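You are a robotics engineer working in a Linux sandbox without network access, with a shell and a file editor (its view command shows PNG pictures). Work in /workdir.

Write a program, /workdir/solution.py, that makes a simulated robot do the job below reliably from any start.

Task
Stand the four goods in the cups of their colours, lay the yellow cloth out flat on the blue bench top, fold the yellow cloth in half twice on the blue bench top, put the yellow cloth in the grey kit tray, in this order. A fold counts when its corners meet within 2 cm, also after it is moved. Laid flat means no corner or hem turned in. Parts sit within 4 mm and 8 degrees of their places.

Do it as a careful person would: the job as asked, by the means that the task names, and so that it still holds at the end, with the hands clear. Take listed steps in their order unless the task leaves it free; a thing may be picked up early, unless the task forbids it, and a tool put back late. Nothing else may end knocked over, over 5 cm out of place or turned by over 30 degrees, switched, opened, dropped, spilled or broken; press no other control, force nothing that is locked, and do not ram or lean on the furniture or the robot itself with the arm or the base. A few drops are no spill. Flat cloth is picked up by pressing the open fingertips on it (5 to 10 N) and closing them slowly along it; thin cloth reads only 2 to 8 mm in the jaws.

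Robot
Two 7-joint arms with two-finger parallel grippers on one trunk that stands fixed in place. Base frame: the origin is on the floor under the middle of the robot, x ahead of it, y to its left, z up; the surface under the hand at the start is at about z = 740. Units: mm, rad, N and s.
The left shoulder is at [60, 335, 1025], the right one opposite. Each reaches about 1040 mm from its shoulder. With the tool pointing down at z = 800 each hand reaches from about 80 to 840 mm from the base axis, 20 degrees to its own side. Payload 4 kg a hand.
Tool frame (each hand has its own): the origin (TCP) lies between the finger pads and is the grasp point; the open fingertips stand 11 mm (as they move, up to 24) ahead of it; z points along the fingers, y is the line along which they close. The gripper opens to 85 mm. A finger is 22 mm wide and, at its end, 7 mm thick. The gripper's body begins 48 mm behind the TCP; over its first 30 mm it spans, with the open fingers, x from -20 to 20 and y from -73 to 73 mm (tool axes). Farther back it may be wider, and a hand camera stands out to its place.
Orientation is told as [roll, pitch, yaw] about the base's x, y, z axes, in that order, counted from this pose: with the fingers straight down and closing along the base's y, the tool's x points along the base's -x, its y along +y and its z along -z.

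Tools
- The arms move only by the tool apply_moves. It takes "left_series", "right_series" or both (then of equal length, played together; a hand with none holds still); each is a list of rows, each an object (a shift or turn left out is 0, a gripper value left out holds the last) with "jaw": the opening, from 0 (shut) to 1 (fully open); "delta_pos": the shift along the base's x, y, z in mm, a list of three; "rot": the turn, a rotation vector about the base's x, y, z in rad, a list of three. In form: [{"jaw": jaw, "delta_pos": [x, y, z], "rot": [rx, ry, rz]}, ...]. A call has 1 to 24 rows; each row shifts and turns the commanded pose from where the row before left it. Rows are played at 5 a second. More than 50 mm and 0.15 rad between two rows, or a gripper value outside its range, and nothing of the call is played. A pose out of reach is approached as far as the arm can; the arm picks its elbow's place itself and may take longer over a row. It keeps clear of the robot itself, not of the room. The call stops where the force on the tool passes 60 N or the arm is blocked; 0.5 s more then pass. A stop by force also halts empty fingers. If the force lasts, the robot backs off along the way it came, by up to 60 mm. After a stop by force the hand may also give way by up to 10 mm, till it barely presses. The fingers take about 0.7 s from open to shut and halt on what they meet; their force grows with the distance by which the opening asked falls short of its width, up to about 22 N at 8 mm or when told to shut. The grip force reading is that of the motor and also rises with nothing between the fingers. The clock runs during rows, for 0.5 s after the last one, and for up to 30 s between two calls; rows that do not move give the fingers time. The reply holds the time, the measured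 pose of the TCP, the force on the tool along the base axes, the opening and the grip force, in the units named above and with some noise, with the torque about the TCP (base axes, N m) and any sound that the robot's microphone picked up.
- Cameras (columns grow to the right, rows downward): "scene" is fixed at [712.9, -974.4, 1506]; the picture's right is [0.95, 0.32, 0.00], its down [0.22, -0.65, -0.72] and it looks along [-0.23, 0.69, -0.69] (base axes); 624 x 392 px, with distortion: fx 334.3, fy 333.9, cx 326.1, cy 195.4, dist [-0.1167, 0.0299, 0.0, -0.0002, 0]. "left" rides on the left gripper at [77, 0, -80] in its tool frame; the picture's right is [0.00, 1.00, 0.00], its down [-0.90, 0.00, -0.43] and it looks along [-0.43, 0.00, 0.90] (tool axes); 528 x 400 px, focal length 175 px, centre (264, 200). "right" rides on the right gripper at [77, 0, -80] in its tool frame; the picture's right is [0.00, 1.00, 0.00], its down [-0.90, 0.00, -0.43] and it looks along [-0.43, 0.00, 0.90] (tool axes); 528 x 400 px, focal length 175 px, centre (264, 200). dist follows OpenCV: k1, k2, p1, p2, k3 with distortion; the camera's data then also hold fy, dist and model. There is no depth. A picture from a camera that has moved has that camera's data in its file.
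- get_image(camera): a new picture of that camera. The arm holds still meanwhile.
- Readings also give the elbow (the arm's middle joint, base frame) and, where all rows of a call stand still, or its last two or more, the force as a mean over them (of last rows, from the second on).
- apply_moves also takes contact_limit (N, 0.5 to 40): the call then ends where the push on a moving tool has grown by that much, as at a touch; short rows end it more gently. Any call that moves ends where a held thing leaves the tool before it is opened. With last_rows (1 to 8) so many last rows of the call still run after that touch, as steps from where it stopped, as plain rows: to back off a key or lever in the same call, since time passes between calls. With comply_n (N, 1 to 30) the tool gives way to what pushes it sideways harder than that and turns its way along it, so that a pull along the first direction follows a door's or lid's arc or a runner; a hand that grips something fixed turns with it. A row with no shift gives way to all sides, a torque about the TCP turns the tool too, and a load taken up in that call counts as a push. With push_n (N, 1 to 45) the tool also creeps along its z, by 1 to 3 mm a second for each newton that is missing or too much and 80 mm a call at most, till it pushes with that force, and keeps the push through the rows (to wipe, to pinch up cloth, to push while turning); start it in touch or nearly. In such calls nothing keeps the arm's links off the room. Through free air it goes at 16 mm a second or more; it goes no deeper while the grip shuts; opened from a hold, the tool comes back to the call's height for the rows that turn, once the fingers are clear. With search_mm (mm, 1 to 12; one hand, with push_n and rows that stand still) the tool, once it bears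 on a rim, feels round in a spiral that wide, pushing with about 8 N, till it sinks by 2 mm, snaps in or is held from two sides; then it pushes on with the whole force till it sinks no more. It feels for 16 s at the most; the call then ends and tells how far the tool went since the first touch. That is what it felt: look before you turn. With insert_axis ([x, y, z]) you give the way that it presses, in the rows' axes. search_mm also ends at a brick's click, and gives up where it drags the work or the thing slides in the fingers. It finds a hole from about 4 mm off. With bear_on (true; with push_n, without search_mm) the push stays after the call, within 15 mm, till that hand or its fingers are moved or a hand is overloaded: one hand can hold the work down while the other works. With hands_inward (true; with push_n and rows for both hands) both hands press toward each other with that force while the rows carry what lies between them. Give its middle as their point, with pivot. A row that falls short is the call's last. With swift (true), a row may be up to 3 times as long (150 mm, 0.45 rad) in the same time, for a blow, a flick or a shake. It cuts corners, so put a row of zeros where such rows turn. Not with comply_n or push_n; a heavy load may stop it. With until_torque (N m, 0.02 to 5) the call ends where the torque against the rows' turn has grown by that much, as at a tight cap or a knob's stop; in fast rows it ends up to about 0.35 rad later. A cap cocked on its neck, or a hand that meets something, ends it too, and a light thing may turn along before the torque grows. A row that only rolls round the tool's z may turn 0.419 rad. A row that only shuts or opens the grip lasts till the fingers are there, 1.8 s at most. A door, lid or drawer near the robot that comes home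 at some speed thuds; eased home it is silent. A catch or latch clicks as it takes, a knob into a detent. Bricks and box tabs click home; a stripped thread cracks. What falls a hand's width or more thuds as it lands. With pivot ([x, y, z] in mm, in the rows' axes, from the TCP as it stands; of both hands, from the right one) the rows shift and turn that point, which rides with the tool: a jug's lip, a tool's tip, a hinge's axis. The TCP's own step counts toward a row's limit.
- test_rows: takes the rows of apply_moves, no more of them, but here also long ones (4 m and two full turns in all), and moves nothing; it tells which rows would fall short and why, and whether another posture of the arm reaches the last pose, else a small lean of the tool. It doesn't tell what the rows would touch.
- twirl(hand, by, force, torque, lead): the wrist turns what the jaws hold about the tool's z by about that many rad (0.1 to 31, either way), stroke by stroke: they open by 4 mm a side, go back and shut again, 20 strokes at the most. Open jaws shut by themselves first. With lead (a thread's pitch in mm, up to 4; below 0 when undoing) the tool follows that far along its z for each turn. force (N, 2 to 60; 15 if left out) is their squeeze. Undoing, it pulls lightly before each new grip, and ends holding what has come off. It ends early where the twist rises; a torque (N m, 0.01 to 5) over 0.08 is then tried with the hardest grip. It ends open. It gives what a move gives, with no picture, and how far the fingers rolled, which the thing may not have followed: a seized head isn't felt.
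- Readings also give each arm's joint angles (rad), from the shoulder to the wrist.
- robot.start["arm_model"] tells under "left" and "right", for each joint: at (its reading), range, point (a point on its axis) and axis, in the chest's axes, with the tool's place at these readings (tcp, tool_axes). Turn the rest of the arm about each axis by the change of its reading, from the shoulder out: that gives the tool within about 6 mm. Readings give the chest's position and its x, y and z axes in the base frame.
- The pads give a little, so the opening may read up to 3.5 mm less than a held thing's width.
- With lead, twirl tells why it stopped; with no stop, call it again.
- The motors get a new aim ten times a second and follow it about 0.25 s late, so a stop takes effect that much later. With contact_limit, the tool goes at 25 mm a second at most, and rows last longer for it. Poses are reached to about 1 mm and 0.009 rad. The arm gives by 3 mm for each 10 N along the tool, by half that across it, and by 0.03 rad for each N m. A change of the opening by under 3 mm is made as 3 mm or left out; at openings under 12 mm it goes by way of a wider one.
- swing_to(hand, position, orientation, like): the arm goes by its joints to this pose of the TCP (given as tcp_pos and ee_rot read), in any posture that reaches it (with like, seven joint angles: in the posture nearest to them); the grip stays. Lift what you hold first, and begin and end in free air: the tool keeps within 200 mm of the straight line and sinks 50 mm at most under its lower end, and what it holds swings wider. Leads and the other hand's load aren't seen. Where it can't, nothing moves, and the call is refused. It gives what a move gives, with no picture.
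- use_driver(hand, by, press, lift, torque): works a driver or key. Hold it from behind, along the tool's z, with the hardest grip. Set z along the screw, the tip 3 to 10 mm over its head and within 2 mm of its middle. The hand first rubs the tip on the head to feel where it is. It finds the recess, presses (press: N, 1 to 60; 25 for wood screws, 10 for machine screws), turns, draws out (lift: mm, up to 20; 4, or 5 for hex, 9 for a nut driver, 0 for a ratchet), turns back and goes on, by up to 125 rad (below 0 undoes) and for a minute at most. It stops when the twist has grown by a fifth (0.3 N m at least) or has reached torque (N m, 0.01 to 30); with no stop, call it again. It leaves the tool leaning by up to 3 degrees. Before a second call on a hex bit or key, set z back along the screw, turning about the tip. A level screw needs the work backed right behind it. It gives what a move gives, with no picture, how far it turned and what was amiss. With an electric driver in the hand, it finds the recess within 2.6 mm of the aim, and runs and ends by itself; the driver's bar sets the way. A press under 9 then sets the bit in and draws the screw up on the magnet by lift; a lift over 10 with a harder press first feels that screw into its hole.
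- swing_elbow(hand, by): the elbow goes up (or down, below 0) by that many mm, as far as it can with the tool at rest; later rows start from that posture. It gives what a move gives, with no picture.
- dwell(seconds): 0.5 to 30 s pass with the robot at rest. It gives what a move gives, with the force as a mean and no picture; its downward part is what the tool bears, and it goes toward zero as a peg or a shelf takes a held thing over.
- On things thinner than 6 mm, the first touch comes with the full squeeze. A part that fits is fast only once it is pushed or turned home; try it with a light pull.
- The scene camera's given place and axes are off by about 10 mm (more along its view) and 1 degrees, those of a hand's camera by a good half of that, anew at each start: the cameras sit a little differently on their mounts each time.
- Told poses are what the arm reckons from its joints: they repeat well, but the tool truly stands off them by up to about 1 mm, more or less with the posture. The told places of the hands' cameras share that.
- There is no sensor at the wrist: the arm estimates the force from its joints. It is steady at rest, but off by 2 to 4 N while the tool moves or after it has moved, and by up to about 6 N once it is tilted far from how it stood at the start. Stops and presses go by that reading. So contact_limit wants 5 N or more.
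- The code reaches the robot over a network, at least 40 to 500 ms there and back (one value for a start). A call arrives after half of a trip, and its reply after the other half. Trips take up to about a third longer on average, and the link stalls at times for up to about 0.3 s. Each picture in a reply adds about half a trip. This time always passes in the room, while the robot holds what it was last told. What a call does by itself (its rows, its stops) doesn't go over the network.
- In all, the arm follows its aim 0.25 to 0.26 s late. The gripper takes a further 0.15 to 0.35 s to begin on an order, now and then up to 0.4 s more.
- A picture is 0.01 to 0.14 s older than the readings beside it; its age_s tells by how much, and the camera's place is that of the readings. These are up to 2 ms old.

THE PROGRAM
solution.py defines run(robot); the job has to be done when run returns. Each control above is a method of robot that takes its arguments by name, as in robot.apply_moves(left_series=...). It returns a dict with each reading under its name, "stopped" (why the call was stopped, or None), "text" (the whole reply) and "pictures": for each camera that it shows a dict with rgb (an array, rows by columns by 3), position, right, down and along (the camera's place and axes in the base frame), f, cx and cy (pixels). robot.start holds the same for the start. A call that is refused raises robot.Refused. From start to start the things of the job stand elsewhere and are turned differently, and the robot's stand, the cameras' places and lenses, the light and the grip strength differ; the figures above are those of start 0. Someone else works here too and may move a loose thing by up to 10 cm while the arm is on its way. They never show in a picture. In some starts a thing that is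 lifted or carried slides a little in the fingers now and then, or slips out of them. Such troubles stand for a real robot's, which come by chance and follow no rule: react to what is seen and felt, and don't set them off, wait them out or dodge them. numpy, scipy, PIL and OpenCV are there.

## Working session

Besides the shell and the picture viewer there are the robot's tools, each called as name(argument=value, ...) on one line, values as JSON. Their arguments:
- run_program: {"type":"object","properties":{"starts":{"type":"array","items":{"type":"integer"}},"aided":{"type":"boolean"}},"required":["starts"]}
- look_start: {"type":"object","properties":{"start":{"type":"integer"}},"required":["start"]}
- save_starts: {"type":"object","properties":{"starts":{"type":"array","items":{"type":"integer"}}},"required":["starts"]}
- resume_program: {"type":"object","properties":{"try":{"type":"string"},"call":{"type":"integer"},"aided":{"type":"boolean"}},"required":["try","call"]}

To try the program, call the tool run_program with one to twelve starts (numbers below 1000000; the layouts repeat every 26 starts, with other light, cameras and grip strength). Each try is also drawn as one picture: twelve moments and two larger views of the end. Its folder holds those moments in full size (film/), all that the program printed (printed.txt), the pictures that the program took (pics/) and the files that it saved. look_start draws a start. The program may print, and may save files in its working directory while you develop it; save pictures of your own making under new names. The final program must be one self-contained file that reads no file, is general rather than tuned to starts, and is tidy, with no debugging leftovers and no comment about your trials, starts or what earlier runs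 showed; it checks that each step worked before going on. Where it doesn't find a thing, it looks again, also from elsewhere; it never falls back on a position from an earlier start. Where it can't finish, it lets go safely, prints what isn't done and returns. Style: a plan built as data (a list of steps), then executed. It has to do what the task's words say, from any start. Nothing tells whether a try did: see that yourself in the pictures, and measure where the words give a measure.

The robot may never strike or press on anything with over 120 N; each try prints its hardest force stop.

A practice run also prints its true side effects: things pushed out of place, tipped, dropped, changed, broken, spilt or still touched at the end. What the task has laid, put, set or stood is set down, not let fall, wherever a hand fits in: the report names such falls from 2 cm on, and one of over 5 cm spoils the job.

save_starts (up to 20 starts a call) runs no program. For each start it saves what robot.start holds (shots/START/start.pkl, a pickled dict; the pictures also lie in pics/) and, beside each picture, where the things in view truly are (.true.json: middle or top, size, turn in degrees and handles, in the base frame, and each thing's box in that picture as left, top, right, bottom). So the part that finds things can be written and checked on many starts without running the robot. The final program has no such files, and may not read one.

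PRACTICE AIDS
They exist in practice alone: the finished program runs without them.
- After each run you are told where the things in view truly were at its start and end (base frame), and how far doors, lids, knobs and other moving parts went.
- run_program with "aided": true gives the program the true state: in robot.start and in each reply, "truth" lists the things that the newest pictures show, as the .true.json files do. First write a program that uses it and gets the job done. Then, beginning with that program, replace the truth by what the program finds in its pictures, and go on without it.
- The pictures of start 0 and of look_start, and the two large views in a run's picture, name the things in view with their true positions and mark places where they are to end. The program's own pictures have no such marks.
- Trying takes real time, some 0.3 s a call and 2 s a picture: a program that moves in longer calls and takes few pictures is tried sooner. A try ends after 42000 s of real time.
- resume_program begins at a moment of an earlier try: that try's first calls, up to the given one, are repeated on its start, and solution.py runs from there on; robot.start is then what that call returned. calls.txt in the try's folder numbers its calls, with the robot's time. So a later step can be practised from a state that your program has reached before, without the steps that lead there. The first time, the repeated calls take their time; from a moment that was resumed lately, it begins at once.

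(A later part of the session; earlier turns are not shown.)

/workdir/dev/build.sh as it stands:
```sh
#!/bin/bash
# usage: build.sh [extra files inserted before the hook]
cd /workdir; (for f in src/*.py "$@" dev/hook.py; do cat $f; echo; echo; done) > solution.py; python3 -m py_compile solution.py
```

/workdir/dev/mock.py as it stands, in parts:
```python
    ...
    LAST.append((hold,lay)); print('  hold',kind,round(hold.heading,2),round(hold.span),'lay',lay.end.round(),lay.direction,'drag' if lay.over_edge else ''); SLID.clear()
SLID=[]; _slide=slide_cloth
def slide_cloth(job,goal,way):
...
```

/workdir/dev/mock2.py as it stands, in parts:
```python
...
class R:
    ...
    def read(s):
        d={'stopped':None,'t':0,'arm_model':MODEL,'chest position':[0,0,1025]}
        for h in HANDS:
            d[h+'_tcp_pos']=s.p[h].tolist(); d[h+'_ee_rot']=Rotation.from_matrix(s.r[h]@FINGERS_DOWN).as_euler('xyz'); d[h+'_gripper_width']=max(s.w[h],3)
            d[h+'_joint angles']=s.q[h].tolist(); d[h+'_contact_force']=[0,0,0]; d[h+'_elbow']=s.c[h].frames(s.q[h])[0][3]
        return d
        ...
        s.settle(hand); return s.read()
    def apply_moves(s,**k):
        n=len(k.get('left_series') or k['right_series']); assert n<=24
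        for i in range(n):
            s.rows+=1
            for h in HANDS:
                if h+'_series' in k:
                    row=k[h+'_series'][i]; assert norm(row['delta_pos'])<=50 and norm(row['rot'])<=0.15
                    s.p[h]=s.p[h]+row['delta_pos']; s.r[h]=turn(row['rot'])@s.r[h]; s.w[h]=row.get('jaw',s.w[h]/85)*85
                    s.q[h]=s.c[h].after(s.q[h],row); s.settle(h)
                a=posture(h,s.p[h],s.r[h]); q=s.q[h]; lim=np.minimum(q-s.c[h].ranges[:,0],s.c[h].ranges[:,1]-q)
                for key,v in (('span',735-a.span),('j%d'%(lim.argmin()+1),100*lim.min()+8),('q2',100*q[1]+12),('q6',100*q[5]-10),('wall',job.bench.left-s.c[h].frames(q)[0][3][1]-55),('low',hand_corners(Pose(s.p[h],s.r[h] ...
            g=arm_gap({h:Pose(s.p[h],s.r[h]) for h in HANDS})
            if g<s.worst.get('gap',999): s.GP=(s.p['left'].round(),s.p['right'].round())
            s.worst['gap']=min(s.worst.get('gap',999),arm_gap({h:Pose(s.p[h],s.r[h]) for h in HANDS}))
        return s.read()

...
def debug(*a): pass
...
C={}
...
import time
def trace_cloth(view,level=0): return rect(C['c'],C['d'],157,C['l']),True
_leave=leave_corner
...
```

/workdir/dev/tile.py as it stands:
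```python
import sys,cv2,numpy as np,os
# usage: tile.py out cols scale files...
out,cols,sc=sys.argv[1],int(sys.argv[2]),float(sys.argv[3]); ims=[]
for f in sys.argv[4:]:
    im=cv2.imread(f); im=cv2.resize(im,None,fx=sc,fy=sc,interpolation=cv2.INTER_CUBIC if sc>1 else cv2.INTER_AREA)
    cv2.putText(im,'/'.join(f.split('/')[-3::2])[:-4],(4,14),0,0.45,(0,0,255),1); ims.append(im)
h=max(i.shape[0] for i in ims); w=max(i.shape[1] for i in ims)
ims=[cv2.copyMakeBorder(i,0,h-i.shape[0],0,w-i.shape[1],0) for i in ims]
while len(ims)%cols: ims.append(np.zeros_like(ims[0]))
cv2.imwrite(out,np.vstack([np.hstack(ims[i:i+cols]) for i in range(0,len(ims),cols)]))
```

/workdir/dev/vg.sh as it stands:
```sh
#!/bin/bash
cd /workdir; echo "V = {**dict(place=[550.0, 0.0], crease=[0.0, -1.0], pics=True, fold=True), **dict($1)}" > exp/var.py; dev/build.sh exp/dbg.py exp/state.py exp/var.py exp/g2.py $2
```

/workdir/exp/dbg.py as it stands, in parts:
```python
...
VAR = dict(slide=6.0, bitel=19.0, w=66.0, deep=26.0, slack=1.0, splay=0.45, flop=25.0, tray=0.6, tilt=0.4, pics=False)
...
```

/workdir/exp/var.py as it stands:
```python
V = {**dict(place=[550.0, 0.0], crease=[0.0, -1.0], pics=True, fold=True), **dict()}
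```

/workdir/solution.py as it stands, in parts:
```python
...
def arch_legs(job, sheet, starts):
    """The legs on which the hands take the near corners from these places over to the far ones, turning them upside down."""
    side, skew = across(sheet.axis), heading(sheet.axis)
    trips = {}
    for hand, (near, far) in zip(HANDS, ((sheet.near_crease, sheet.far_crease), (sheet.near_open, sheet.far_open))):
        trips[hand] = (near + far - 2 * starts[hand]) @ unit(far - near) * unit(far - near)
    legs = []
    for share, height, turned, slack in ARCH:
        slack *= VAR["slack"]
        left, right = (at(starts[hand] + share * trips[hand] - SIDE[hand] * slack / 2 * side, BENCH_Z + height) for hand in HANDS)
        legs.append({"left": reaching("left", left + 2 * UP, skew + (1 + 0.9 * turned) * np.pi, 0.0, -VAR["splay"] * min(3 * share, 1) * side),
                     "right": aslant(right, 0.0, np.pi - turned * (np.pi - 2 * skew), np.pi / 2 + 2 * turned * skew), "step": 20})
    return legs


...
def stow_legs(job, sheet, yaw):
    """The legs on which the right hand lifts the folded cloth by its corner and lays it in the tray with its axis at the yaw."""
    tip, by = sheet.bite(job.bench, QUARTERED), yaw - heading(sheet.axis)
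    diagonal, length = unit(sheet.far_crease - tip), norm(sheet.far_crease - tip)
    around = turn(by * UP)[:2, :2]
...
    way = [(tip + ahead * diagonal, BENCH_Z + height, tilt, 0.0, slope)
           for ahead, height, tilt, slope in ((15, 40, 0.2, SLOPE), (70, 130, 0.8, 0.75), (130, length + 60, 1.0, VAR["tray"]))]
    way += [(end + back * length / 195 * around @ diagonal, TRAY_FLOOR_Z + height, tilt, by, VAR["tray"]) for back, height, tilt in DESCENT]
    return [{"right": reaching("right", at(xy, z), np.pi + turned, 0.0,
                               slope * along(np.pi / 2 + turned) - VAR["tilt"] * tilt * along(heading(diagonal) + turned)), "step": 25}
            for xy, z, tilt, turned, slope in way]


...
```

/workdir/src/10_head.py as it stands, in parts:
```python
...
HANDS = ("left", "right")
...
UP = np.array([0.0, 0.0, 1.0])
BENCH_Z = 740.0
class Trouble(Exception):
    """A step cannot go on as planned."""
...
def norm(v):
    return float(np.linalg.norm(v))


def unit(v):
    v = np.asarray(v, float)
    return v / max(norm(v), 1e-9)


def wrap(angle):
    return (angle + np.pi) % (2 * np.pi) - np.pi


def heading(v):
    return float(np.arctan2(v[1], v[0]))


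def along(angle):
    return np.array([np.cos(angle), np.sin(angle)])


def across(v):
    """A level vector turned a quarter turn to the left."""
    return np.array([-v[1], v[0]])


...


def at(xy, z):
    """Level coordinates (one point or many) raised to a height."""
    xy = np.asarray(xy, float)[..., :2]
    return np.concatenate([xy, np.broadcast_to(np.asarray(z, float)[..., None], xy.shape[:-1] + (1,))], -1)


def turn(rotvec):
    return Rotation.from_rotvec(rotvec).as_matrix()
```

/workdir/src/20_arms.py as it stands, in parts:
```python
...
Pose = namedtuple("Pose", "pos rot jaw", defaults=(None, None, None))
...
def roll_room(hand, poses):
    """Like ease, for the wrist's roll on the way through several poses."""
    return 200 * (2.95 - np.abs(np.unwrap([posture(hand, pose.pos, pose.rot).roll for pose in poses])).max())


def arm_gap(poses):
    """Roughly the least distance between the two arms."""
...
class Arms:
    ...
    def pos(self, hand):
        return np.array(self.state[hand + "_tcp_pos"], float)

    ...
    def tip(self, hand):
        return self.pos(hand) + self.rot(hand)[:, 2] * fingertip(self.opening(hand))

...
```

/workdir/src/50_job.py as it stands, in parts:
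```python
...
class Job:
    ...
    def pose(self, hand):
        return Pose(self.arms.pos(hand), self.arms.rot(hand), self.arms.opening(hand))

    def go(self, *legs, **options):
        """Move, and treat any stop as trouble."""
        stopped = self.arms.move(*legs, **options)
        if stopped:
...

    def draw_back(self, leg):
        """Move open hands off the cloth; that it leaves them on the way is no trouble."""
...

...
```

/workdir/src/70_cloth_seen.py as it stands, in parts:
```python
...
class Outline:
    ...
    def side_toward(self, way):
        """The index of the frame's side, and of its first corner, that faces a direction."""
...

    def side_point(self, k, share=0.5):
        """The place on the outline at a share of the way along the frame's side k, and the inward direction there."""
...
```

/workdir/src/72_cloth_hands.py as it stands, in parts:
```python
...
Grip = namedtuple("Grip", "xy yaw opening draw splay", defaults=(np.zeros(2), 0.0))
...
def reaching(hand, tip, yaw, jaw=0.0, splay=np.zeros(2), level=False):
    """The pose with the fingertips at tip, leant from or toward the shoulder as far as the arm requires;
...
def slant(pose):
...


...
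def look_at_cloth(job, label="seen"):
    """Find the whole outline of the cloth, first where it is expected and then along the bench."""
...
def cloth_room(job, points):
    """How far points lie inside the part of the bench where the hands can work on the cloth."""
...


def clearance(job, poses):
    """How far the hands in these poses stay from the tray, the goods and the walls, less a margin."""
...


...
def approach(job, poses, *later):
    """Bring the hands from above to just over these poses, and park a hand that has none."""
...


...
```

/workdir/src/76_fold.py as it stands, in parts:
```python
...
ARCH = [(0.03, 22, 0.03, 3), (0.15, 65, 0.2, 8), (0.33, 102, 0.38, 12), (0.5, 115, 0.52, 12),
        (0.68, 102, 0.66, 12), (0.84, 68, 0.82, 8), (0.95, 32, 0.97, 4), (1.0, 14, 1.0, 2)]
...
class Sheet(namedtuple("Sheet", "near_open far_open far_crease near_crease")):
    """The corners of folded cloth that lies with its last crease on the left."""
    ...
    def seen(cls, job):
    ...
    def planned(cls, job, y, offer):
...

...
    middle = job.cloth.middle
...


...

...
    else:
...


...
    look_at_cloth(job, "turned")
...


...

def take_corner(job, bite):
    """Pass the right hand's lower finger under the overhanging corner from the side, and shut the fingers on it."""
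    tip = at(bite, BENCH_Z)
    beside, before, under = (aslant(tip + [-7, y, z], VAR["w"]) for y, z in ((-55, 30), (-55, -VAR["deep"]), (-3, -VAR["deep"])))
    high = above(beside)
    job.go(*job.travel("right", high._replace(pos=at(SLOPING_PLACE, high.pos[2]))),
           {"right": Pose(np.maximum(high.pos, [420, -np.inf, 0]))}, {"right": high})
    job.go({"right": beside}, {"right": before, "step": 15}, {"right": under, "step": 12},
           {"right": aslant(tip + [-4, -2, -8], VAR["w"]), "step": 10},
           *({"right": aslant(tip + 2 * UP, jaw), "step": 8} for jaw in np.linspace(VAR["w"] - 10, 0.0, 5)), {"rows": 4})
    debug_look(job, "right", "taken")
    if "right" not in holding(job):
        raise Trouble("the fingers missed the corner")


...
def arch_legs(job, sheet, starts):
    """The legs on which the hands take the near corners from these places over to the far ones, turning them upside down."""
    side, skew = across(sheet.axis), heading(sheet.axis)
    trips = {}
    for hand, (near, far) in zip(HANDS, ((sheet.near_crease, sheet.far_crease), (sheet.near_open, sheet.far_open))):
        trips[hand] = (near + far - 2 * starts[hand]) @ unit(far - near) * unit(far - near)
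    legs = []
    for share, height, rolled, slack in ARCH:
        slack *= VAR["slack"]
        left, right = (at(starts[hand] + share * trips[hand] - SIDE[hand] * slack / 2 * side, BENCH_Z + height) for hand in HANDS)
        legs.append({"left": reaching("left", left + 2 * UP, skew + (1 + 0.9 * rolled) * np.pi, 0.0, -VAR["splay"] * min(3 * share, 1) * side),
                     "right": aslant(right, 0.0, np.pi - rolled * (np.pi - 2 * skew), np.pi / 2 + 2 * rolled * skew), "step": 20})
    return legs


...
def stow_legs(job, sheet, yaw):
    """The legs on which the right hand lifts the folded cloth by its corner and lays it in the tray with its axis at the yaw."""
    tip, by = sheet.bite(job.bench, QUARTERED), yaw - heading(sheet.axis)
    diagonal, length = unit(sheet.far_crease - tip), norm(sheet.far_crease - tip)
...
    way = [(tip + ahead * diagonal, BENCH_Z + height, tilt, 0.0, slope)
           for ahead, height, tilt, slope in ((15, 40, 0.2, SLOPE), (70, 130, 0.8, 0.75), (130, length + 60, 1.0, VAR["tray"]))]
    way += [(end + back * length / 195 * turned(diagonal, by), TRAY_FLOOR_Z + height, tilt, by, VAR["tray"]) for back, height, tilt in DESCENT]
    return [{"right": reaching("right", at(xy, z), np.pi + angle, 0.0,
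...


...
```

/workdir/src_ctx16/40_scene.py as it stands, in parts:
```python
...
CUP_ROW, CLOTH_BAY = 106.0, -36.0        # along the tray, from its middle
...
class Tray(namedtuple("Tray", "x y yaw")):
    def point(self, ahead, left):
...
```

```bash
cd /workdir && python3 - <<'E'
p='src/76_fold.py'; s=open(p).read()
a=s.index('def slide_cloth'); b=s.index('def take_corner')
new='''def slide_path(job, grips, goal, angle):
    """The poses of hands that press on the cloth while its middle goes to the goal and it turns by the angle."""
    middle = job.cloth.middle
    return [{hand: reaching(hand, at(middle + share * (goal - middle) + turned(grip.xy - middle, share * angle), BENCH_Z + 7),
                            grip.yaw + share * angle, grip.opening, level=True) for hand, grip in grips.items()}
            for share in np.linspace(0, 1, 2 + int(abs(angle) / 0.27))]


def plan_slide(job, goals, angle):
    """The goal, preferably the first, and the path that suit the arms best. Long cloth buckles if one hand turns it
    or pushes much of it ahead, so it is turned by two hands and slid by its leading part."""
    def comfort(option):
        goal, path = option
        corners = goal + turned(job.cloth.frame - middle, angle)
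        limits = [60.0 + 10 * ("left" in path[0]), 3 * clearance(job, [*path[0].values(), *path[-1].values()]),
                  3 * cloth_room(job, corners + [60, 0]).min() + 80]
        limits += [roll_room(hand, [poses[hand] for poses in path]) for hand in path[0]]
        limits += [2 * arm_gap(poses) for poses in path if len(poses) == 2]
        return min(limits) - 200 * max(slant(pose) for poses in path for pose in poses.values()) - 0.05 * norm(goal - goals[0])

    middle, axis, long = job.cloth.middle, across(job.crease), job.cloth.spread > 0.37
    if long and angle:
        spots = [dict(zip(HANDS, (middle + reach * axis, middle - reach * axis))) for reach in (102, -102)]
    else:
        spots = [{hand: middle + long * 40 * (unit(goals[0] - middle) @ axis) ** 3 * axis} for hand in HANDS]
    holds = [{hand: Grip(xy, heading(job.crease) + flip, 76.0) for (hand, xy), flip in zip(spot.items(), flips)}
             for spot in spots for flips in itertools.product((0, np.pi), repeat=len(spot))]
    return max(((goal, slide_path(job, grips, goal, angle)) for goal in goals for grips in holds), key=comfort)


def slide_cloth(job, goals, angle):
    """Press open fingertips on the folded cloth and slide it, as it is, to one of the goals, turning it by the angle."""
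    job.cloth_place, path = plan_slide(job, goals, angle)
    hands = list(path[0])
    approach(job, path[0], path[-1])
    job.go({**dict.fromkeys(hands, Pose()), "rows": 6}, push_n=VAR["slide"])
    debug("slide from", [job.arms.tip(hand) for hand in hands], job.cloth_place)
    sunk = {hand: (job.arms.tip(hand)[2] - BENCH_Z - 7) * UP for hand in hands}
    job.go(*({**{hand: Pose(pose.pos + sunk[hand], pose.rot) for hand, pose in poses.items()}, "step": 15, "rows": 3}
             for poses in path[1:]), {}, push_n=VAR["slide"])
    job.draw_back({hand: Pose(job.arms.pos(hand) + 60 * UP) for hand in hands})
    look_at_cloth(job, "turned")
    job.crease = job.cloth.side_point(job.cloth.side_toward(-turned(job.crease, 0.9 * angle)))[1]


def present_corner(job, offer, comfort):
    """Slide the cloth until its open corner overhangs the bench's edge, at the place that the function comfort rates best."""
    goal = max((Sheet.planned(job, y, offer) for y in np.arange(0.0, 260, 10)), key=comfort)
    for _ in range(6):
        sheet = Sheet.seen(job)
        angle, shift = wrap(offer.skew - heading(sheet.axis)), goal.near_open - sheet.near_open
        debug("present", angle, shift, comfort(goal))
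        if abs(angle) > 0.12:
            places = [goal.middle + [x, y] for x in (25, 75, 125) for y in (0, -40)]
            slide_cloth(job, places, np.clip(angle + np.copysign(0.04, angle), -1.9, 1.9))
        elif abs(shift[0]) > 4 or abs(shift[1]) > 15:
            slide_cloth(job, [job.cloth.middle + shift + 3 * unit(shift)], 0.0)
        else:
            return sheet
    raise Trouble("the cloth could not be slid to the bench's edge")


'''
s=s[:a]+new+s[b:]
s=s.replace('''    around = turn(by * UP)[:2, :2]
    end = job.tray.point(CLOTH_BAY, 0) + around @ (tip - sheet.middle + [0, 12])''','''    end = job.tray.point(CLOTH_BAY, 0) + turned(tip - sheet.middle + [0, 12], by)''')
s=s.replace("back * length / 195 * around @ diagonal","back * length / 195 * turned(diagonal, by)")
s=s.replace('''np.pi + turned, 0.0,
                               slope * along(np.pi / 2 + turned) - VAR["tilt"] * tilt * along(heading(diagonal) + turned)), "step": 25}
            for xy, z, tilt, turned, slope in way]''','''np.pi + angle, 0.0,
                               turned(slope * along(np.pi / 2) - VAR["tilt"] * tilt * diagonal, angle)), "step": 25}
            for xy, z, tilt, angle, slope in way]''')
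s=s.replace("for share, height, turned, slack in ARCH","for share, height, rolled, slack in ARCH").replace("(1 + 0.9 * turned)","(1 + 0.9 * rolled)").replace("np.pi - turned * (np.pi - 2 * skew), np.pi / 2 + 2 * turned * skew","np.pi - rolled * (np.pi - 2 * skew), np.pi / 2 + 2 * rolled * skew")
open(p,'w').write(s)
p='src/10_head.py'; s=open(p).read()
s=s.replace('''def at(xy, z):''','''def turned(v, angle):
    """Level vectors (one or many) turned to the left."""
    return np.asarray(v, float) @ np.array([along(angle), across(along(angle))])


def at(xy, z):''')
open(p,'w').write(s)
s=open('dev/mock2.py').read()
a=s.index('_slide=slide_cloth'); b=s.index('def trace_cloth')
s=s[:a]+'''_slide=plan_slide
def plan_slide(job,goals,angle):
    t=time.time(); g,path=_slide(job,goals,angle); C['c']=g-3*unit(g-C['c']); C['d']=along(heading(C['d'])+angle-0.04*np.sign(angle))
    if os.environ.get('Q'): print('slide',list(path[0]),g.round(),round(angle,2),max(slant(p) for q in path for p in q.values()),round(time.time()-t,2))
    return g,path
import time
'''+s[b:]
open('dev/mock2.py','w').write(s)
E
grep -n "\bturned\b" src/*.py | grep -v '"""\|#' | cut -c1-150
```

```text
src/10_head.py:58:def turned(v, angle):
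src/72_cloth_hands.py:189:        turned = [Hold({hand: grip._replace(yaw=grip.yaw + flip) for hand, grip, flip in zip(HANDS, order, flips)})
src/72_cloth_hands.py:192:            options.append(max(((each, lay, each.comfort(job, lay)) for each in turned), key=lambda option: option[2]))
src/76_fold.py:100:    return [{hand: reaching(hand, at(middle + share * (goal - middle) + turned(grip.xy - middle, share * angle), BENCH_Z + 7),
src/76_fold.py:110:        corners = goal + turned(job.cloth.frame - middle, angle)
src/76_fold.py:138:    look_at_cloth(job, "turned")
src/76_fold.py:139:    job.crease = job.cloth.side_point(job.cloth.side_toward(-turned(job.crease, 0.9 * angle)))[1]
src/76_fold.py:241:    end = job.tray.point(CLOTH_BAY, 0) + turned(tip - sheet.middle + [0, 12], by)
src/76_fold.py:244:    way += [(end + back * length / 195 * turned(diagonal, by), TRAY_FLOOR_Z + height, tilt, by, VAR["tray"]) for back, height, tilt
src/76_fold.py:246:                               turned(slope * along(np.pi / 2) - VAR["tilt"] * tilt * diagonal, angle)), "step": 25}
```

```bash
cd /workdir && sed -i 's/        turned = \[Hold/        flipped = [Hold/; s/for each in turned), key/for each in flipped), key/' src/72_cloth_hands.py; dev/build.sh exp/dbg.py; python3 dev/mock2.py 2>&1 | sed 's/array//g;s/{.rlow.: -33}//g' | cut -c1-300;  Q=1 python3 dev/mock2.py | grep -o "slide.*" | awk 'NR<=8 || NR>48'; dev/vg.sh ""
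```

```text
216 544  taken  sw2   down {'rj5': 13} sw2   down  sw0   F  sw1   taken  sw2   hanging {'rq2': 0} sw0   down {'rq2': 4} sw0   S  sw0 
216 544  taken  sw0   down  sw1   down  sw0   F  sw2   taken  sw2   hanging  sw0   down  sw0   S  sw0 
266 494  taken  sw0   down  sw2   down  sw0   F  sw1   taken  sw3   hanging  sw0   down  sw0   S  sw0 
266 544  taken  sw0   down  sw2   down  sw0   F  sw1   taken  sw2   hanging  sw0   down  sw0   S  sw0 
316 494  taken  sw0   down  sw2   down  sw0   F  sw0   taken  sw2   hanging  sw1   down  sw0   S  sw0 
316 544  taken  sw0   down  sw2   down  sw0   F  sw0   taken  sw2   hanging  sw1   down  sw0   S  sw0 
316 644  taken  sw2   down  sw2   down  sw0   F  sw1   taken  sw2   hanging  sw0   down  sw0   S  sw0 
366 494  taken {'rlow': -33, 'gap': 13} sw2 (([436.,  58., 889.]), ([635.,  13., 889.]))  down  sw1   down  sw0   F  sw0   taken  sw2   hanging  sw0   down  sw0   S  sw0 
366 544  taken  sw2   down  sw1   down  sw0   F  sw1   taken  sw2   hanging  sw0   down  sw0   S  sw0 
366 594  taken  sw2   down  sw1   down  sw0 Traceback (most recent call last):
  File "/workdir/dev/mock2.py", line 74, in <module>
    try: fold_again(job); report('F'); stow_cloth(job); job.shift(PARKED); report('S')
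         ~~~~~~~~~~^^^^^
  File "solution.py", line 2490, in fold_again
  File "solution.py", line 1704, in look_at_cloth
  File "solution.py", line 891, in unwind
  File "solution.py", line 211, in call
AttributeError: 'R' object has no attribute 'swing_to'
slide ['left', 'right'] [485. 216.] 1.35 0.15999999999999873 0.39
slide ['right'] [358. 256.] 0.0 0.0 0.01
slide ['left'] [415. 231.] -1.85 2.580956827951785e-08 0.1
slide ['right'] [287. 231.] 0.0 0.0 0.01
slide ['left', 'right'] [485. 196.] 1.35 0.11999999999999908 0.39
slide ['right'] [358. 236.] 0.0 2.1073424255447017e-08 0.01
slide ['left'] [415. 231.] -1.85 1.4901161193847656e-08 0.1
slide ['right'] [287. 231.] 0.0 0.0 0.01Traceback (most recent call last):
  File "/workdir/dev/mock2.py", line 74, in <module>
    try: fold_again(job); report('F'); stow_cloth(job); job.shift(PARKED); report('S')
         ~~~~~~~~~~^^^^^
  File "solution.py", line 2490, in fold_again
  File "solution.py", line 1704, in look_at_cloth
  File "solution.py", line 891, in unwind
  File "solution.py", line 211, in call
AttributeError: 'R' object has no attribute 'swing_to'
```

```bash
cd /workdir && python3 - <<'E'
s=open('dev/mock2.py').read()
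s=s.replace("    def apply_moves(s,**k):","    def swing_to(s,hand,**k):\n        print(' SWING',hand,end=''); s.q[hand]=s.c[hand].at.copy(); s.p[hand]=s.c[hand].tcp+[0,0,1025]; s.r[hand]=np.array(MODEL[hand]['tool_axes']).T; return s.read()\n    def apply_moves(s,**k):")
open('dev/mock2.py','w').write(s)
E
dev/build.sh exp/dbg.py; python3 dev/mock2.py 2>&1 | sed 's/array//g;s/{.rlow.: -33}//g' | cut -c1-300 | tail -4;  Q=1 python3 dev/mock2.py | grep -o "slide.*" | awk 'NR>48'; dev/vg.sh ""
```

```text
366 594  taken  sw2   down  sw1   down  sw0  SWING right  F {'rq6': -131, 'rj5': -164} sw2   taken  sw1   hanging  sw0   down  sw0   S  sw0 
416 494  taken {'rlow': -33, 'gap': 14} sw2 (([486.,  58., 855.]), ([685.,  13., 856.]))  down  sw1   down  sw0   F  sw0   taken  sw2   hanging  sw0   down  sw0   S  sw0 
416 544  taken  sw4   down  sw1   down  sw0   F  sw0   taken  sw2   hanging  sw0   down  sw0   S  sw0 
416 644  taken  sw4   down  sw1   down  sw0   F  sw0   taken  sw4   hanging  sw0   down  sw0   S  sw0 
slide ['left', 'right'] [585. 116.] 1.35 0.2 0.39
slide ['left'] [559. 158.] 0.0 0.0 0.01
slide ['left'] [515.  71.] -1.85 2.1073424255447017e-08 0.11
slide ['left'] [487.  71.] 0.0 0.0 0.01
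```

resume_program(try="055_start106", call=225, aided=true)

```text
start 106: the program ran to its end; ended at 629 s after 100 calls; force stops 0; side effects: none; picture: runs/078_start106/film.png
truly, at the start (base frame, mm): teal spray bottle middle [706.0, -3.0, 794.0], turned -160.0 degrees; orange keyboard brush middle [465.0, -101.0, 779.0], turned 68.0 degrees; red air blower middle [715.0, -242.0, 796.0], turned 25.0 degrees; purple swab tube middle [556.0, -35.0, 786.0], turned 19.0 degrees; yellow cloth middle [611.0, 158.0, 766.0], its own corners [[584.0, 125.0, 741.0], [682.0, 102.0, 741.0], [579.0, 91.0, 774.0], [604.0, 272.0, 742.0]], 19% lying open; blue bench top top [605.0, -5.0, 740.0], turned -90.0 degrees; grey kit tray top [479.0, -295.0, 744.0], turned -90.0 degrees; grey kit tray middle [515.0, -295.0, 755.0], turned -90.0 degrees
truly, at the end (base frame, mm): teal spray bottle middle [622.0, -216.0, 798.0], turned 25.0 degrees; orange keyboard brush middle [622.0, -267.0, 783.0], turned 45.0 degrees; red air blower middle [622.0, -320.0, 800.0], turned -146.0 degrees; purple swab tube middle [621.0, -376.0, 790.0], turned -22.0 degrees; yellow cloth middle [475.0, -301.0, 750.0], its own corners [[390.0, -363.0, 751.0], [390.0, -364.0, 747.0], [397.0, -364.0, 746.0], [395.0, -362.0, 745.0]], 25% lying open; blue bench top top [605.0, -5.0, 740.0], turned -90.0 degrees; grey kit tray top [479.0, -295.0, 744.0], turned -90.0 degrees; grey kit tray middle [515.0, -295.0, 755.0], turned -90.0 degrees
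```

```bash
cd /workdir && grep "^## \|present\|size?" runs/078_start106/dbg.txt | cut -c1-220; ls runs/078_start106/pics | grep png | tr '\n' ' '; python3 dev/tile.py view/a.png 3 1.0 $(ls runs/078_start106/pics/*.png | awk 'NR==4||NR==5||NR==9||NR==13||NR==16||NR==17')
```

```text
## state of 055_start106 [0]
## seen call 2 [[709, 77, 743], [706, 76, 750], [396, 67, 742], [397, 66, 741]] [8, 310, 2, 312, 313, 309] open 0.50 top 750.00 err 313/313
    present 2.85 [-419.23   20.82] 13.00
## turned call 15 [[363, 260, 743], [364, 255, 748], [469, -37, 743], [470, -36, 741]] [7, 310, 2, 315, 315, 310] open 0.50 top 751.00 err 315/315
    present 0.96 [ -70.4  -159.02] 13.00
## turned call 23 [[315, 105, 742], [320, 100, 746], [621, 27, 743], [621, 28, 741]] [8, 310, 2, 316, 316, 310] open 0.50 top 752.00 err 316/316
    present -0.03 [-23.22  -1.09] 13.00
## turned call 30 [[291, 101, 739], [294, 99, 745], [598, 27, 743], [599, 28, 741]] [7, 312, 2, 317, 316, 313] open 0.50 top 749.00 err 317/317
    present -0.03 [1.53 2.87] 13.00
## res taken call 36 rel [[297, -87, -1], [297, -87, 1], [-7, -18, 14], [0, -21, 18]] jaws 2.40 2.00 tip [301. 116. 742.] F [-3.  2.  0.]
## res down call 43 rel [[1, -20, -12], [1, -20, -10], [0, -20, 15], [-14, -18, 18]] jaws 2.40 2.00 tip [597.  49. 753.] F [-4.  1. -2.]
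## res down call 47 rel [[1, -20, -12], [1, -20, -10], [0, -20, 15], [-14, -18, 18]] jaws 2.40 36.00 tip [597.  49. 753.] F [-4.  2. -3.]
## folded call 55 [[598, 24, 754], [587, 22, 751], [598, 29, 743], [599, 29, 741]] [12, 15, 2, 14, 12, 17] open 0.26 top 760.00 err 17/14
    size? 0.26 [158.72 162.82 158.49 159.51] [3.6  2.03 3.48 2.76] 3.62
    present -1.85 [-313.11   80.83] 13.00
## turned call 77 [[308, 103, 749], [309, 104, 743], [315, 98, 743], [315, 98, 741]] [6, 8, 2, 12, 10, 9] open 0.26 top 754.00 err 12/9
    present 0.02 [-20.44  -2.63] 13.00
## turned call 84 [[288, 98, 746], [289, 99, 739], [295, 93, 737], [296, 93, 736]] [7, 9, 1, 14, 12, 10] open 0.26 top 753.00 err 14/9
    present 0.01 [-0.26  2.43] 13.00
## res taken call 88 rel [[-9, -18, 14], [-1, -20, 14], [-1, -21, 16], [-8, -20, 17]] jaws 3.60 85.20 tip [301. 115. 744.] F [-3.  2.  2.]
## res hanging call 91 rel [[1, -11, 20], [9, -9, 21], [1, -11, 23], [9, -9, 23]] jaws 3.60 85.20 tip [ 568. -192.  997.] F [-1.  0. -1.]
## res down call 94 rel [[-2, -15, 19], [6, -13, 20], [-1, -16, 22], [7, -14, 22]] jaws 3.60 85.20 tip [ 398. -343.  755.] F [-2.  1. -1.]
## stowed call 100 [[390, -363, 751], [390, -364, 747], [397, -364, 746], [395, -362, 745]] [4, 7, 3, 8, 9, 6] open 0.25 top 762.00 err 9/7
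    size? 0.25 [162.86 159.24 162.04 144.96] [2.31 4.14 1.82 2.59] 2.95
## Done: exp.
268_left.png 270_left.png 284_left.png 293_left.png 300_left.png 307_right.png 314_left.png 318_right.png 327_left.png 338_right.png 350_left.png 358_left.png 362_right.png 365_right.png 366_left.png 369_right.png 375_right.png 
```

View /workdir/view/a.png

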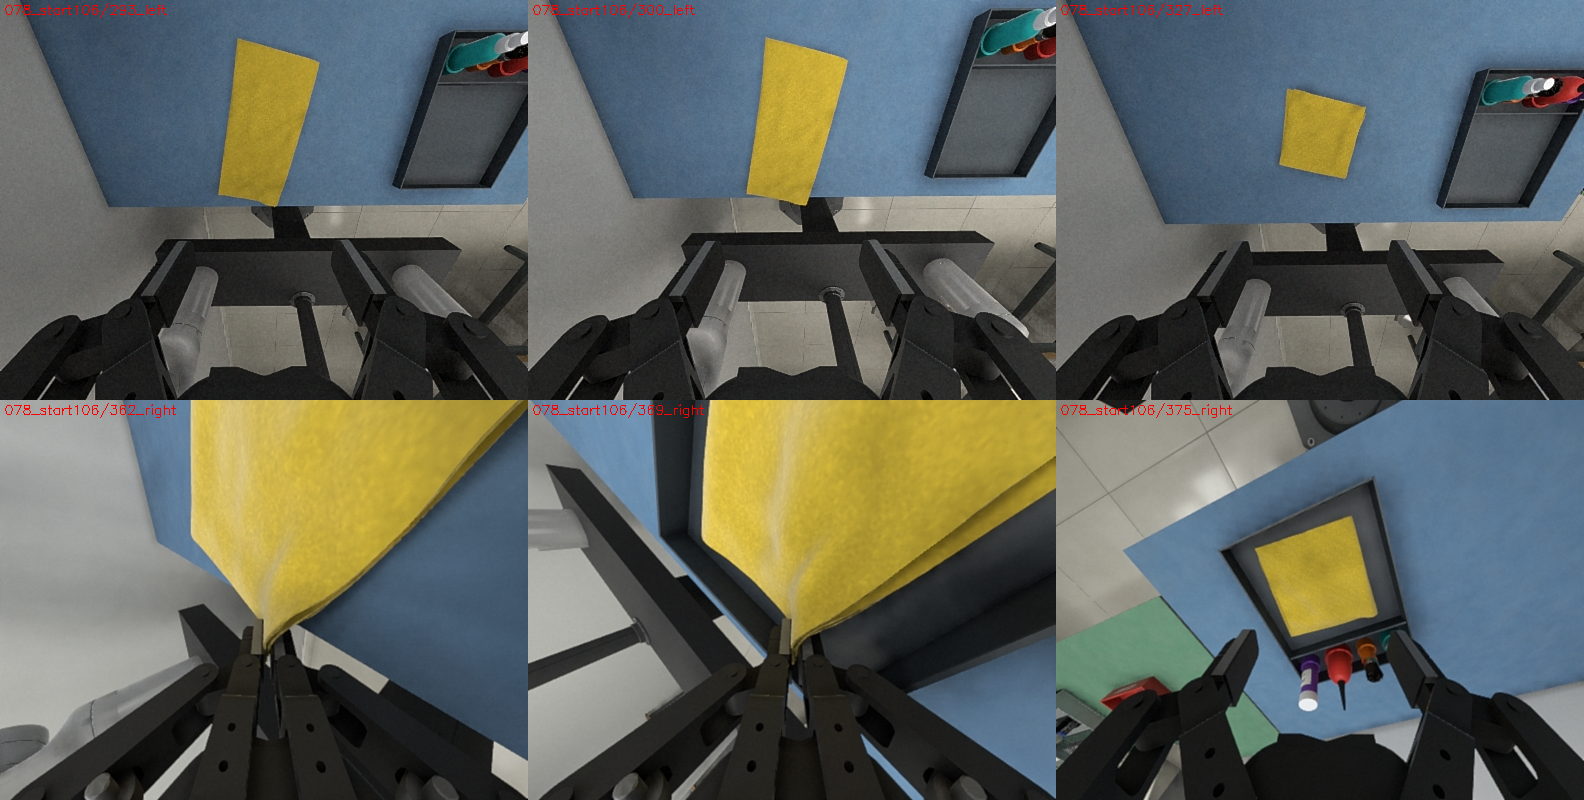

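```bash
cd /workdir && cp -r src src_ctx18a && cat src/73_smooth.py src/74_spread.py
```

```text
# ---------------------------------------------------------------- smoothing the cloth with the fingertips

BLUNT = 5.0    # a corner that ends this far short of a right angle's tip is turned in or pleated


def stroke_poses(hand, way, yaw):
    """Poses of one orientation with the shut fingertips just above the places along a way."""
    rot = max((reaching(hand, at(xy, BENCH_Z), yaw) for xy in way), key=slant).rot
    return [Pose(at(xy, BENCH_Z + 5) - rot[:, 2] * fingertip(0.0), rot, 0.0) for xy in way]


def stroke_options(job, hand, way):
    """The hand's poses along a way at its three best yaws, as (comfort, poses)."""
    options = []
    for twist in np.arange(8) * np.pi / 4:
        poses = stroke_poses(hand, way, heading(way[-1] - way[0]) + twist)
        comfort = min(30.0, 3 * clearance(job, poses), *(ease(hand, pose.pos, pose.rot) for pose in poses))
        options.append((comfort - 6 * abs(np.cos(twist)) - 25 * slant(poses[0]) - 100 * (comfort < 0), poses))
    return sorted(options, key=lambda option: -option[0])[:3]


def plan_strokes(job, ways):
    """Share two ways out to the hands and turn each hand as suits it best. Returns the comfort and the poses."""
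    options = []
    for order in itertools.permutations(ways):
        choices = [stroke_options(job, hand, way) for hand, way in zip(HANDS, order)]
        for (first, left), (second, right) in itertools.product(*choices):
            pairs = [dict(zip(HANDS, poses)) for poses in zip(left, right)]
            gap = min(map(arm_gap, pairs + [hovering(pairs[0]), hovering(pairs[-1])]))
            options.append((first + second + min(gap, 20) - 100 * (gap < 0), {"left": left, "right": right}))
    return max(options, key=lambda option: option[0])


def start_stroke(job, way, push):
    """Touch the cloth at the start of a way with the shut fingertips of the hand that suits it best. Returns that hand
    and its poses along the way at the height of the touch."""
    comfort, hand, poses = max(((comfort - 20 * arm_cost, hand, poses) for arm_cost, hand in enumerate(HANDS)
                                for comfort, poses in stroke_options(job, hand, way)), key=lambda option: option[0])
    if comfort < -50:
        return None, []
    debug_stroke({hand: poses}, push)
    approach(job, {hand: poses[0]})
    job.go({hand: Pose(), "rows": 3}, push_n=push)
    return hand, [pose._replace(pos=pose.pos + job.arms.pos(hand) - poses[0].pos) for pose in poses]


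def end_stroke(job, poses):
    job.go({**{hand: Pose(job.arms.pos(hand) + 40 * UP) for hand in poses}, "step": 20}, hovering(poses))
    look_at_cloth(job)


def tug(job, k):
    """Press a fingertip on the very tip of the cloth's corner k and draw it outward, which opens a pleat behind it."""
    outline = job.cloth
    outward = unit(outline.frame[k] - outline.middle)
    tip = outline.points[np.argmax(outline.points @ outward)]
    hand, poses = start_stroke(job, [tip - 2 * outward, outline.frame[k] + 14 * outward], 4.0)
    if hand:
        job.go({hand: poses[1], "step": 8}, push_n=4.0)
        end_stroke(job, {hand: poses[1]})


def brush(job, k):
    """Sweep a fingertip outward just above the cloth's corner k, which turns a flap on top of it out,
    and press that flat."""
    corner, gap = job.cloth.frame[k], job.cloth.corner_gaps[k]
    hand, poses = start_stroke(job, [corner + depth * unit(job.cloth.middle - corner) for depth in (2 * gap + 28, 12, 2)], 3.0)
    if hand:
        start, end, tip = (Pose(pose.pos + 3 * UP) for pose in poses)
        job.go({hand: start}, {hand: end, "step": 8})
        job.go({hand: tip, "rows": 4}, push_n=5.0)
        end_stroke(job, {hand: poses[2]})


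def corner_spot(outline, k, depth):
    """The place nearest to the frame's corner k that lies this deep inside the outline."""
    corner = outline.frame[k % 4]
    grid = corner + np.stack(np.meshgrid(*[np.arange(-120.0, 121, 3)] * 2), -1).reshape(-1, 2)
    for xy in grid[np.argsort(np.linalg.norm(grid - corner, axis=1))]:
        if outline.depth(xy) >= depth:
            return xy
    return outline.middle


def plan_tow(job, outline, k):
    """Poses for both hands that draw the cloth away by the corners of side k, or None if there is no room for it."""
    first, second = (corner_spot(outline, k + j, 15.0) for j in (0, 1))
    edge = unit(second - first)
    outward = -across(edge)
    wider = np.clip((CLOTH - 35 - norm(second - first)) / 2, 0, 10) * edge
    for distance in (90.0, 65.0, 40.0):
        if cloth_room(job, outline.frame[[k, (k + 1) % 4]] + distance * outward).min() > -12:
            comfort, poses = plan_strokes(job, [[xy, xy + distance / 2 * outward + side * wider, xy + distance * outward + side * wider]
                                               for xy, side in ((first, -1), (second, 1))])
            if comfort > -50:
                return poses
    return None


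def tow(job, k):
    """Press the shut fingertips on the corners of side k and draw the cloth along, which straightens all that trails."""
    arms, poses = job.arms, plan_tow(job, job.cloth, k)
    if not poses:
        return
    debug_stroke(poses)
    approach(job, {hand: path[0] for hand, path in poses.items()})
    job.go({**{hand: Pose() for hand in HANDS}, "rows": 3}, push_n=4.5)
    shifts = {hand: arms.pos(hand) - path[0].pos for hand, path in poses.items()}
    job.go(*({**{hand: Pose(path[k].pos + shifts[hand]) for hand, path in poses.items()}, "step": 12} for k in (1, 2)), push_n=4.5)
    job.cloth_place = job.cloth.middle + (poses["left"][-1].pos - poses["left"][0].pos)[:2]
    end_stroke(job, {hand: path[-1] for hand, path in poses.items()})


def is_square(outline):
    """Whether the outline is the cloth's whole square, with no hem turned in."""
    debug("square?", outline.spread, outline.sides, outline.corner_gaps, outline.raggedness)
    return outline.spread > 0.97 and outline.sides.min() > CLOTH - 11 and outline.raggedness < 5 + 0.7 * outline.corner_gaps.max()


def is_sharp(job, k):
    """Whether the cloth's corner k lies out to its tip; unless it plainly does not, look at it closely."""
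    if job.cloth.corner_gaps[k] > 14:
        return False
    xy = np.minimum(job.cloth.frame[k], [job.bench.far - 100, job.bench.left - 170])
    job.shift(with_parked({"left": overhead(xy, 240)}))
    gap = bluntness(job.look("left"), job.cloth, k)
    debug_corner(job, k, gap)
    return gap < BLUNT


def open_corner(job, way):
    """Work on the corner that lies in a direction until it is sharp. Returns whether it is."""
    for remedy in (tug, brush, tug, None):
        k = job.cloth.corner_toward(way)
        if is_sharp(job, k):
            return True
        if not remedy or job.cloth.corner_gaps[k] > 36:
            return False
        remedy(job, k)


def smooth_cloth(job, direction):
    """Tow the cloth against the direction of its lay, to the sides and forward while that may help, and open its
    corners. Returns the directions of the corners that stay turned in, or None if it needs another lay anyway."""
    for _ in range(2):
        for way, least in zip((-direction, across(direction), -across(direction), direction), (0.72, 0.85, 0.88, 0.9)):
            if is_square(job.cloth) or job.cloth.spread < least:
                break
            k = job.cloth.side_toward(way)
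            if job.cloth.corner_gaps[[k, (k + 1) % 4]].max() < 26:
                tow(job, k)
        if job.cloth.spread < 0.91 or job.cloth.corner_gaps.max() > 36:
            return None
        blunt = [way for way in job.cloth.frame - job.cloth.middle if not open_corner(job, way)]
        if blunt or is_square(job.cloth):
            return blunt
    return None
# ---------------------------------------------------------------- spreading the cloth

# One lift and lay: by a "tip" alone, by the two ends of the "length", or by the corners of an "edge";
# a "turn" is a lift by two opposite sides after which the cloth is laid the other side up.
Lift = namedtuple("Lift", "kind hold lay")


def tip_grip(outline, index, opening=48.0):
    """A grip that closes across a tip of the outline."""
    tip = outline.points[index]
    flanks = outline.points[(index + np.r_[-22:-8, 9:23]) % len(outline.points)]
    inward = unit(flanks.mean(0) - tip)
    return Grip(tip + 26 * inward, heading(inward), opening)


def flank_grip(outline, index, partner, opening):
    """A grip on the edge beside a tip, on the side that lies farther from the line to the partner tip."""
    points = outline.points
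    flanks = [points[(index + way * np.array([26, 36, 46])) % len(points)][::way] for way in (1, -1)]
    axis = unit(points[partner] - points[index])
    before, place, after = max(flanks, key=lambda flank: abs(cross(axis, flank[1] - points[index])))
    inward = across(unit(after - before))
    return Grip(place + 12 * inward, heading(inward), opening)


def corner_grip(outline, index, partner, opening):
    """A grip at a corner that closes along the edge toward the partner corner, with the inner finger at rest."""
    if outline.angles(50.0)[index] < 1.2:
        return tip_grip(outline, index)
    corner = outline.points[index]
    edge = unit(outline.points[partner] - corner)
    inward = across(edge) * np.sign(cross(edge, outline.middle - corner))
    xy = corner + edge * (opening / 2 + 5) + 11 * inward
    for _ in range(20):
        inner, outer = (outline.depth(xy + side * opening / 2 * edge) for side in (1, -1))
        if inner < 8:
            xy = xy + 1.5 * inward
        elif outer < 4:
            xy = xy + 1.5 * edge
    return Grip(xy, heading(inward), opening, opening / 2 * edge)


def edge_pairs(outline, last):
    """Pairs of corners, as (cost, first, second), ordered by how much they look like the ends of one of the
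    cloth's own edges. What trailed in the last lay hung lowest, so it is a true corner."""
    points, angles = outline.points, outline.angles(30.0)
    ahead = points @ last.lay.direction if last else np.zeros(len(points))
    ahead = (ahead - ahead.min()) / (200 if outline.spread > 0.92 else 15)
    pairs = []
    for first, second in itertools.permutations(outline.corners, 2):
        chord = points[second] - points[first]
        offsets = cross(outline.between(first, second) - points[first], unit(chord))
        if 210 < norm(chord) < 345 and offsets.max() < 70:
            cost = max(CLOTH - 5 - norm(chord), 3 * (norm(chord) - CLOTH - 8), 0) / 25
            cost += offsets.max() / 12 - offsets.min() / 25 + ahead[[first, second]].min()
            bluntness = np.maximum(np.abs(angles[[first, second]] - np.pi / 2) - 0.2, 0).sum()
            pairs.append((cost + bluntness * (2 if outline.spread > 0.6 else 1), first, second))
    return sorted(pairs)


def lift_by_two(job, kind, grips):
    """The lift by two grips, laid sideways on, or None if the arms cannot make it."""
    def lays_for(hold):
        body = cross(along(hold.heading), job.cloth.middle - hold.middle)
        signs = [np.sign(body) * (1 if kind == "turn" else -1)] if abs(body) > 40 else [1, -1]
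        length = 230.0 if kind == "turn" else 295 * min(1.0, 295 / hold.span)
        width, angles = max(hold.span, CLOTH), np.pi / 2 + np.array([0, 0.3, -0.3])
        may_drag = kind == "edge" and job.cloth.spread > 0.8 and -1 in signs
        drags = plan_drags(job, width, 305.0, (60, 35)) if may_drag else []
        return drags + plan_landings(job, angles, hold.span, width, length, [460, 400, 340], signs)

    hold, lay, comfort = best_hold(job, grips, lays_for)
    debug("comfort", comfort)
    return Lift(kind, hold, lay) if comfort > 0 and hold.span > 165 else None


def side_grips(outline, k, share, inset, opening):
    """Grips that close along side k, at a share of its length, and along the opposite side, straight across."""
    return [Grip(point + inset * inward, heading(inward), opening)
            for point, inward in (outline.side_point(k, share), outline.side_point((k + 2) % 4, 1 - share))]


def lift_to_turn(job, way, opening):
    """The lift that turns the cloth over. It leaves a wide flap with the corner that lies in this direction on top."""
    k = job.cloth.corner_toward(way)
    options = sorted([(k, 0.22), ((k - 1) % 4, 0.78)], key=lambda side: abs(job.cloth.side_point(*side)[1][0]))
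    return next(filter(None, (lift_by_two(job, "turn", side_grips(job.cloth, *side, 12.0, opening)) for side in options)), None)


def lift_by_edge(job, last, limit, opening):
    outline = job.cloth
    for cost, first, second in edge_pairs(outline, last)[:4]:
        debug("pair", cost, outline.points[first].round(), outline.points[second].round())
        grips = [corner_grip(outline, first, second, opening), corner_grip(outline, second, first, opening)]
        lift = cost < limit and lift_by_two(job, "edge", grips)
        if lift:
            lift.hold.slack = np.clip(CLOTH - 8 - norm(outline.points[first] - outline.points[second]), 0, 14)
            return lift
    return None


def lift_by_length(job, last, opening):
    """One grip is taken beside the blunter end, so that the two free corners do not come to lie on each other."""
    outline, points = job.cloth, job.cloth.points
    distances = np.linalg.norm(points[:, None] - points, axis=2)
    ends = np.unravel_index(distances.argmax(), distances.shape)
    if distances.max() < 290:
        return None
    if last.kind == "tip":
        sharp, blunt = sorted(ends, key=lambda end: -points[end] @ last.lay.direction)
    else:
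        sharp, blunt = sorted(ends, key=lambda end: outline.angles(60.0)[end])
    second = flank_grip(outline, blunt, sharp, opening) if distances.max() > 350 else tip_grip(outline, blunt)
    return lift_by_two(job, "length", [tip_grip(outline, sharp), second])


def lift_by_tip(job, last, opening, skip):
    """The lift by the tip that trailed last, else by another one, else by a place within the outline,
    leaving out so many that have failed."""
    outline = job.cloth
    merits = np.linalg.norm(outline.points - outline.middle, axis=1) - 12 * outline.angles(24.0)
    if last:
        merits -= outline.points @ last.lay.direction
    tips = sorted({*outline.corners, merits.argmax()}, key=lambda index: -merits[index])
    grips = [tip_grip(outline, index, opening) for index in tips[:4]]
    grips += [Grip((point + outline.middle) / 2, yaw, opening)
              for point in [outline.middle, *outline.points[tips[:4]]] for yaw in job.tray.yaw + np.array([0, np.pi / 2])]
    lays = plan_landings(job, [0.0, -0.5], 0.0, 220, 410.0, [490, 450, 410], [1])
    holds = (best_hold(job, [grip], lambda _: lays) for grip in grips if outline.depth(grip.xy) > 0)
    lifts = list(itertools.islice((Lift("tip", hold, lay) for hold, lay, comfort in holds if comfort > -5), skip + 1))
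    if not lifts:
        raise Trouble("the cloth lies out of reach")
    return lifts[skip % len(lifts)]


def next_lift(job, history, misses, blunt):
    """Choose how to lift the cloth next. Hung from one tip, it shows a true corner; hung by its length, a second
    one next to it; hung by these two, it opens. A narrow grip takes the top layer alone but may miss."""
    spread, last, kinds = job.cloth.spread, (history or [None])[-1], [lift.kind for lift in history]
    opening = (44.0 if spread > 0.85 else 40.0 if spread > 0.56 else 36.0) + 5 * min(misses, 4)
    lift = blunt and lift_to_turn(job, blunt[0], opening)
    if spread > 0.8 or spread > 0.56 and kinds[-6:] != ["edge"] * 6 or kinds[-1:] == ["length"]:
        lift = lift or lift_by_edge(job, last, 9.0, opening)
    elif kinds[-1:] != ["edge"]:
        lift = lift_by_edge(job, last, 1.2, opening)
    # Where the first rounds have not opened the cloth, it is hung from two tips in turn.
    second_tip = kinds.count("tip") > 2 and kinds[-1] == "tip" != kinds[-2]
    if not lift and kinds[-1:] != ["length"] and "tip" in kinds[-3:] and not second_tip:
        lift = lift_by_length(job, last, opening)
    return lift or lift_by_tip(job, last, (40.0 if kinds.count("tip") > 1 else 48.0) + 6 * min(misses, 5), misses // 2)


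def spread_cloth(job):
    """Lift and lay the cloth, each time by better corners, and smooth it until it lies flat and ready to fold."""
    history, misses = [], 0
    for _ in range(40):
        try:
            look_at_cloth(job)
            last = history[-1] if history else None
            blunt = None if last and last.kind == "turn" else smooth_cloth(job, last.lay.direction if last else along(0.0))
            if blunt == [] and plan_first_fold(job):
                return
            lift = next_lift(job, history, misses, blunt)
            debug_hold(lift.hold, lift.lay, lift.kind)
            if not pinch(job, lift.hold):
                misses += 1
                continue
            hang_and_lay(job, lift.hold, lift.lay)
            open_hands(job, {hand: SIDE[hand] * norm(grip.draw) * along(lift.lay.heading)
                             for hand, grip in lift.hold.grips.items()}, 56.0)
            history, misses = history + [lift], 0
            job.cloth_place = lift.lay.end - (205 if lift.kind == "tip" else 140) * lift.lay.direction
        except Trouble as trouble:
            note(f"The cloth needs another try: {trouble}.")
            free_hands(job)
            history, misses = [], misses + 1
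            if misses > 7:
                break
    raise Trouble("the cloth does not lie flat")
```

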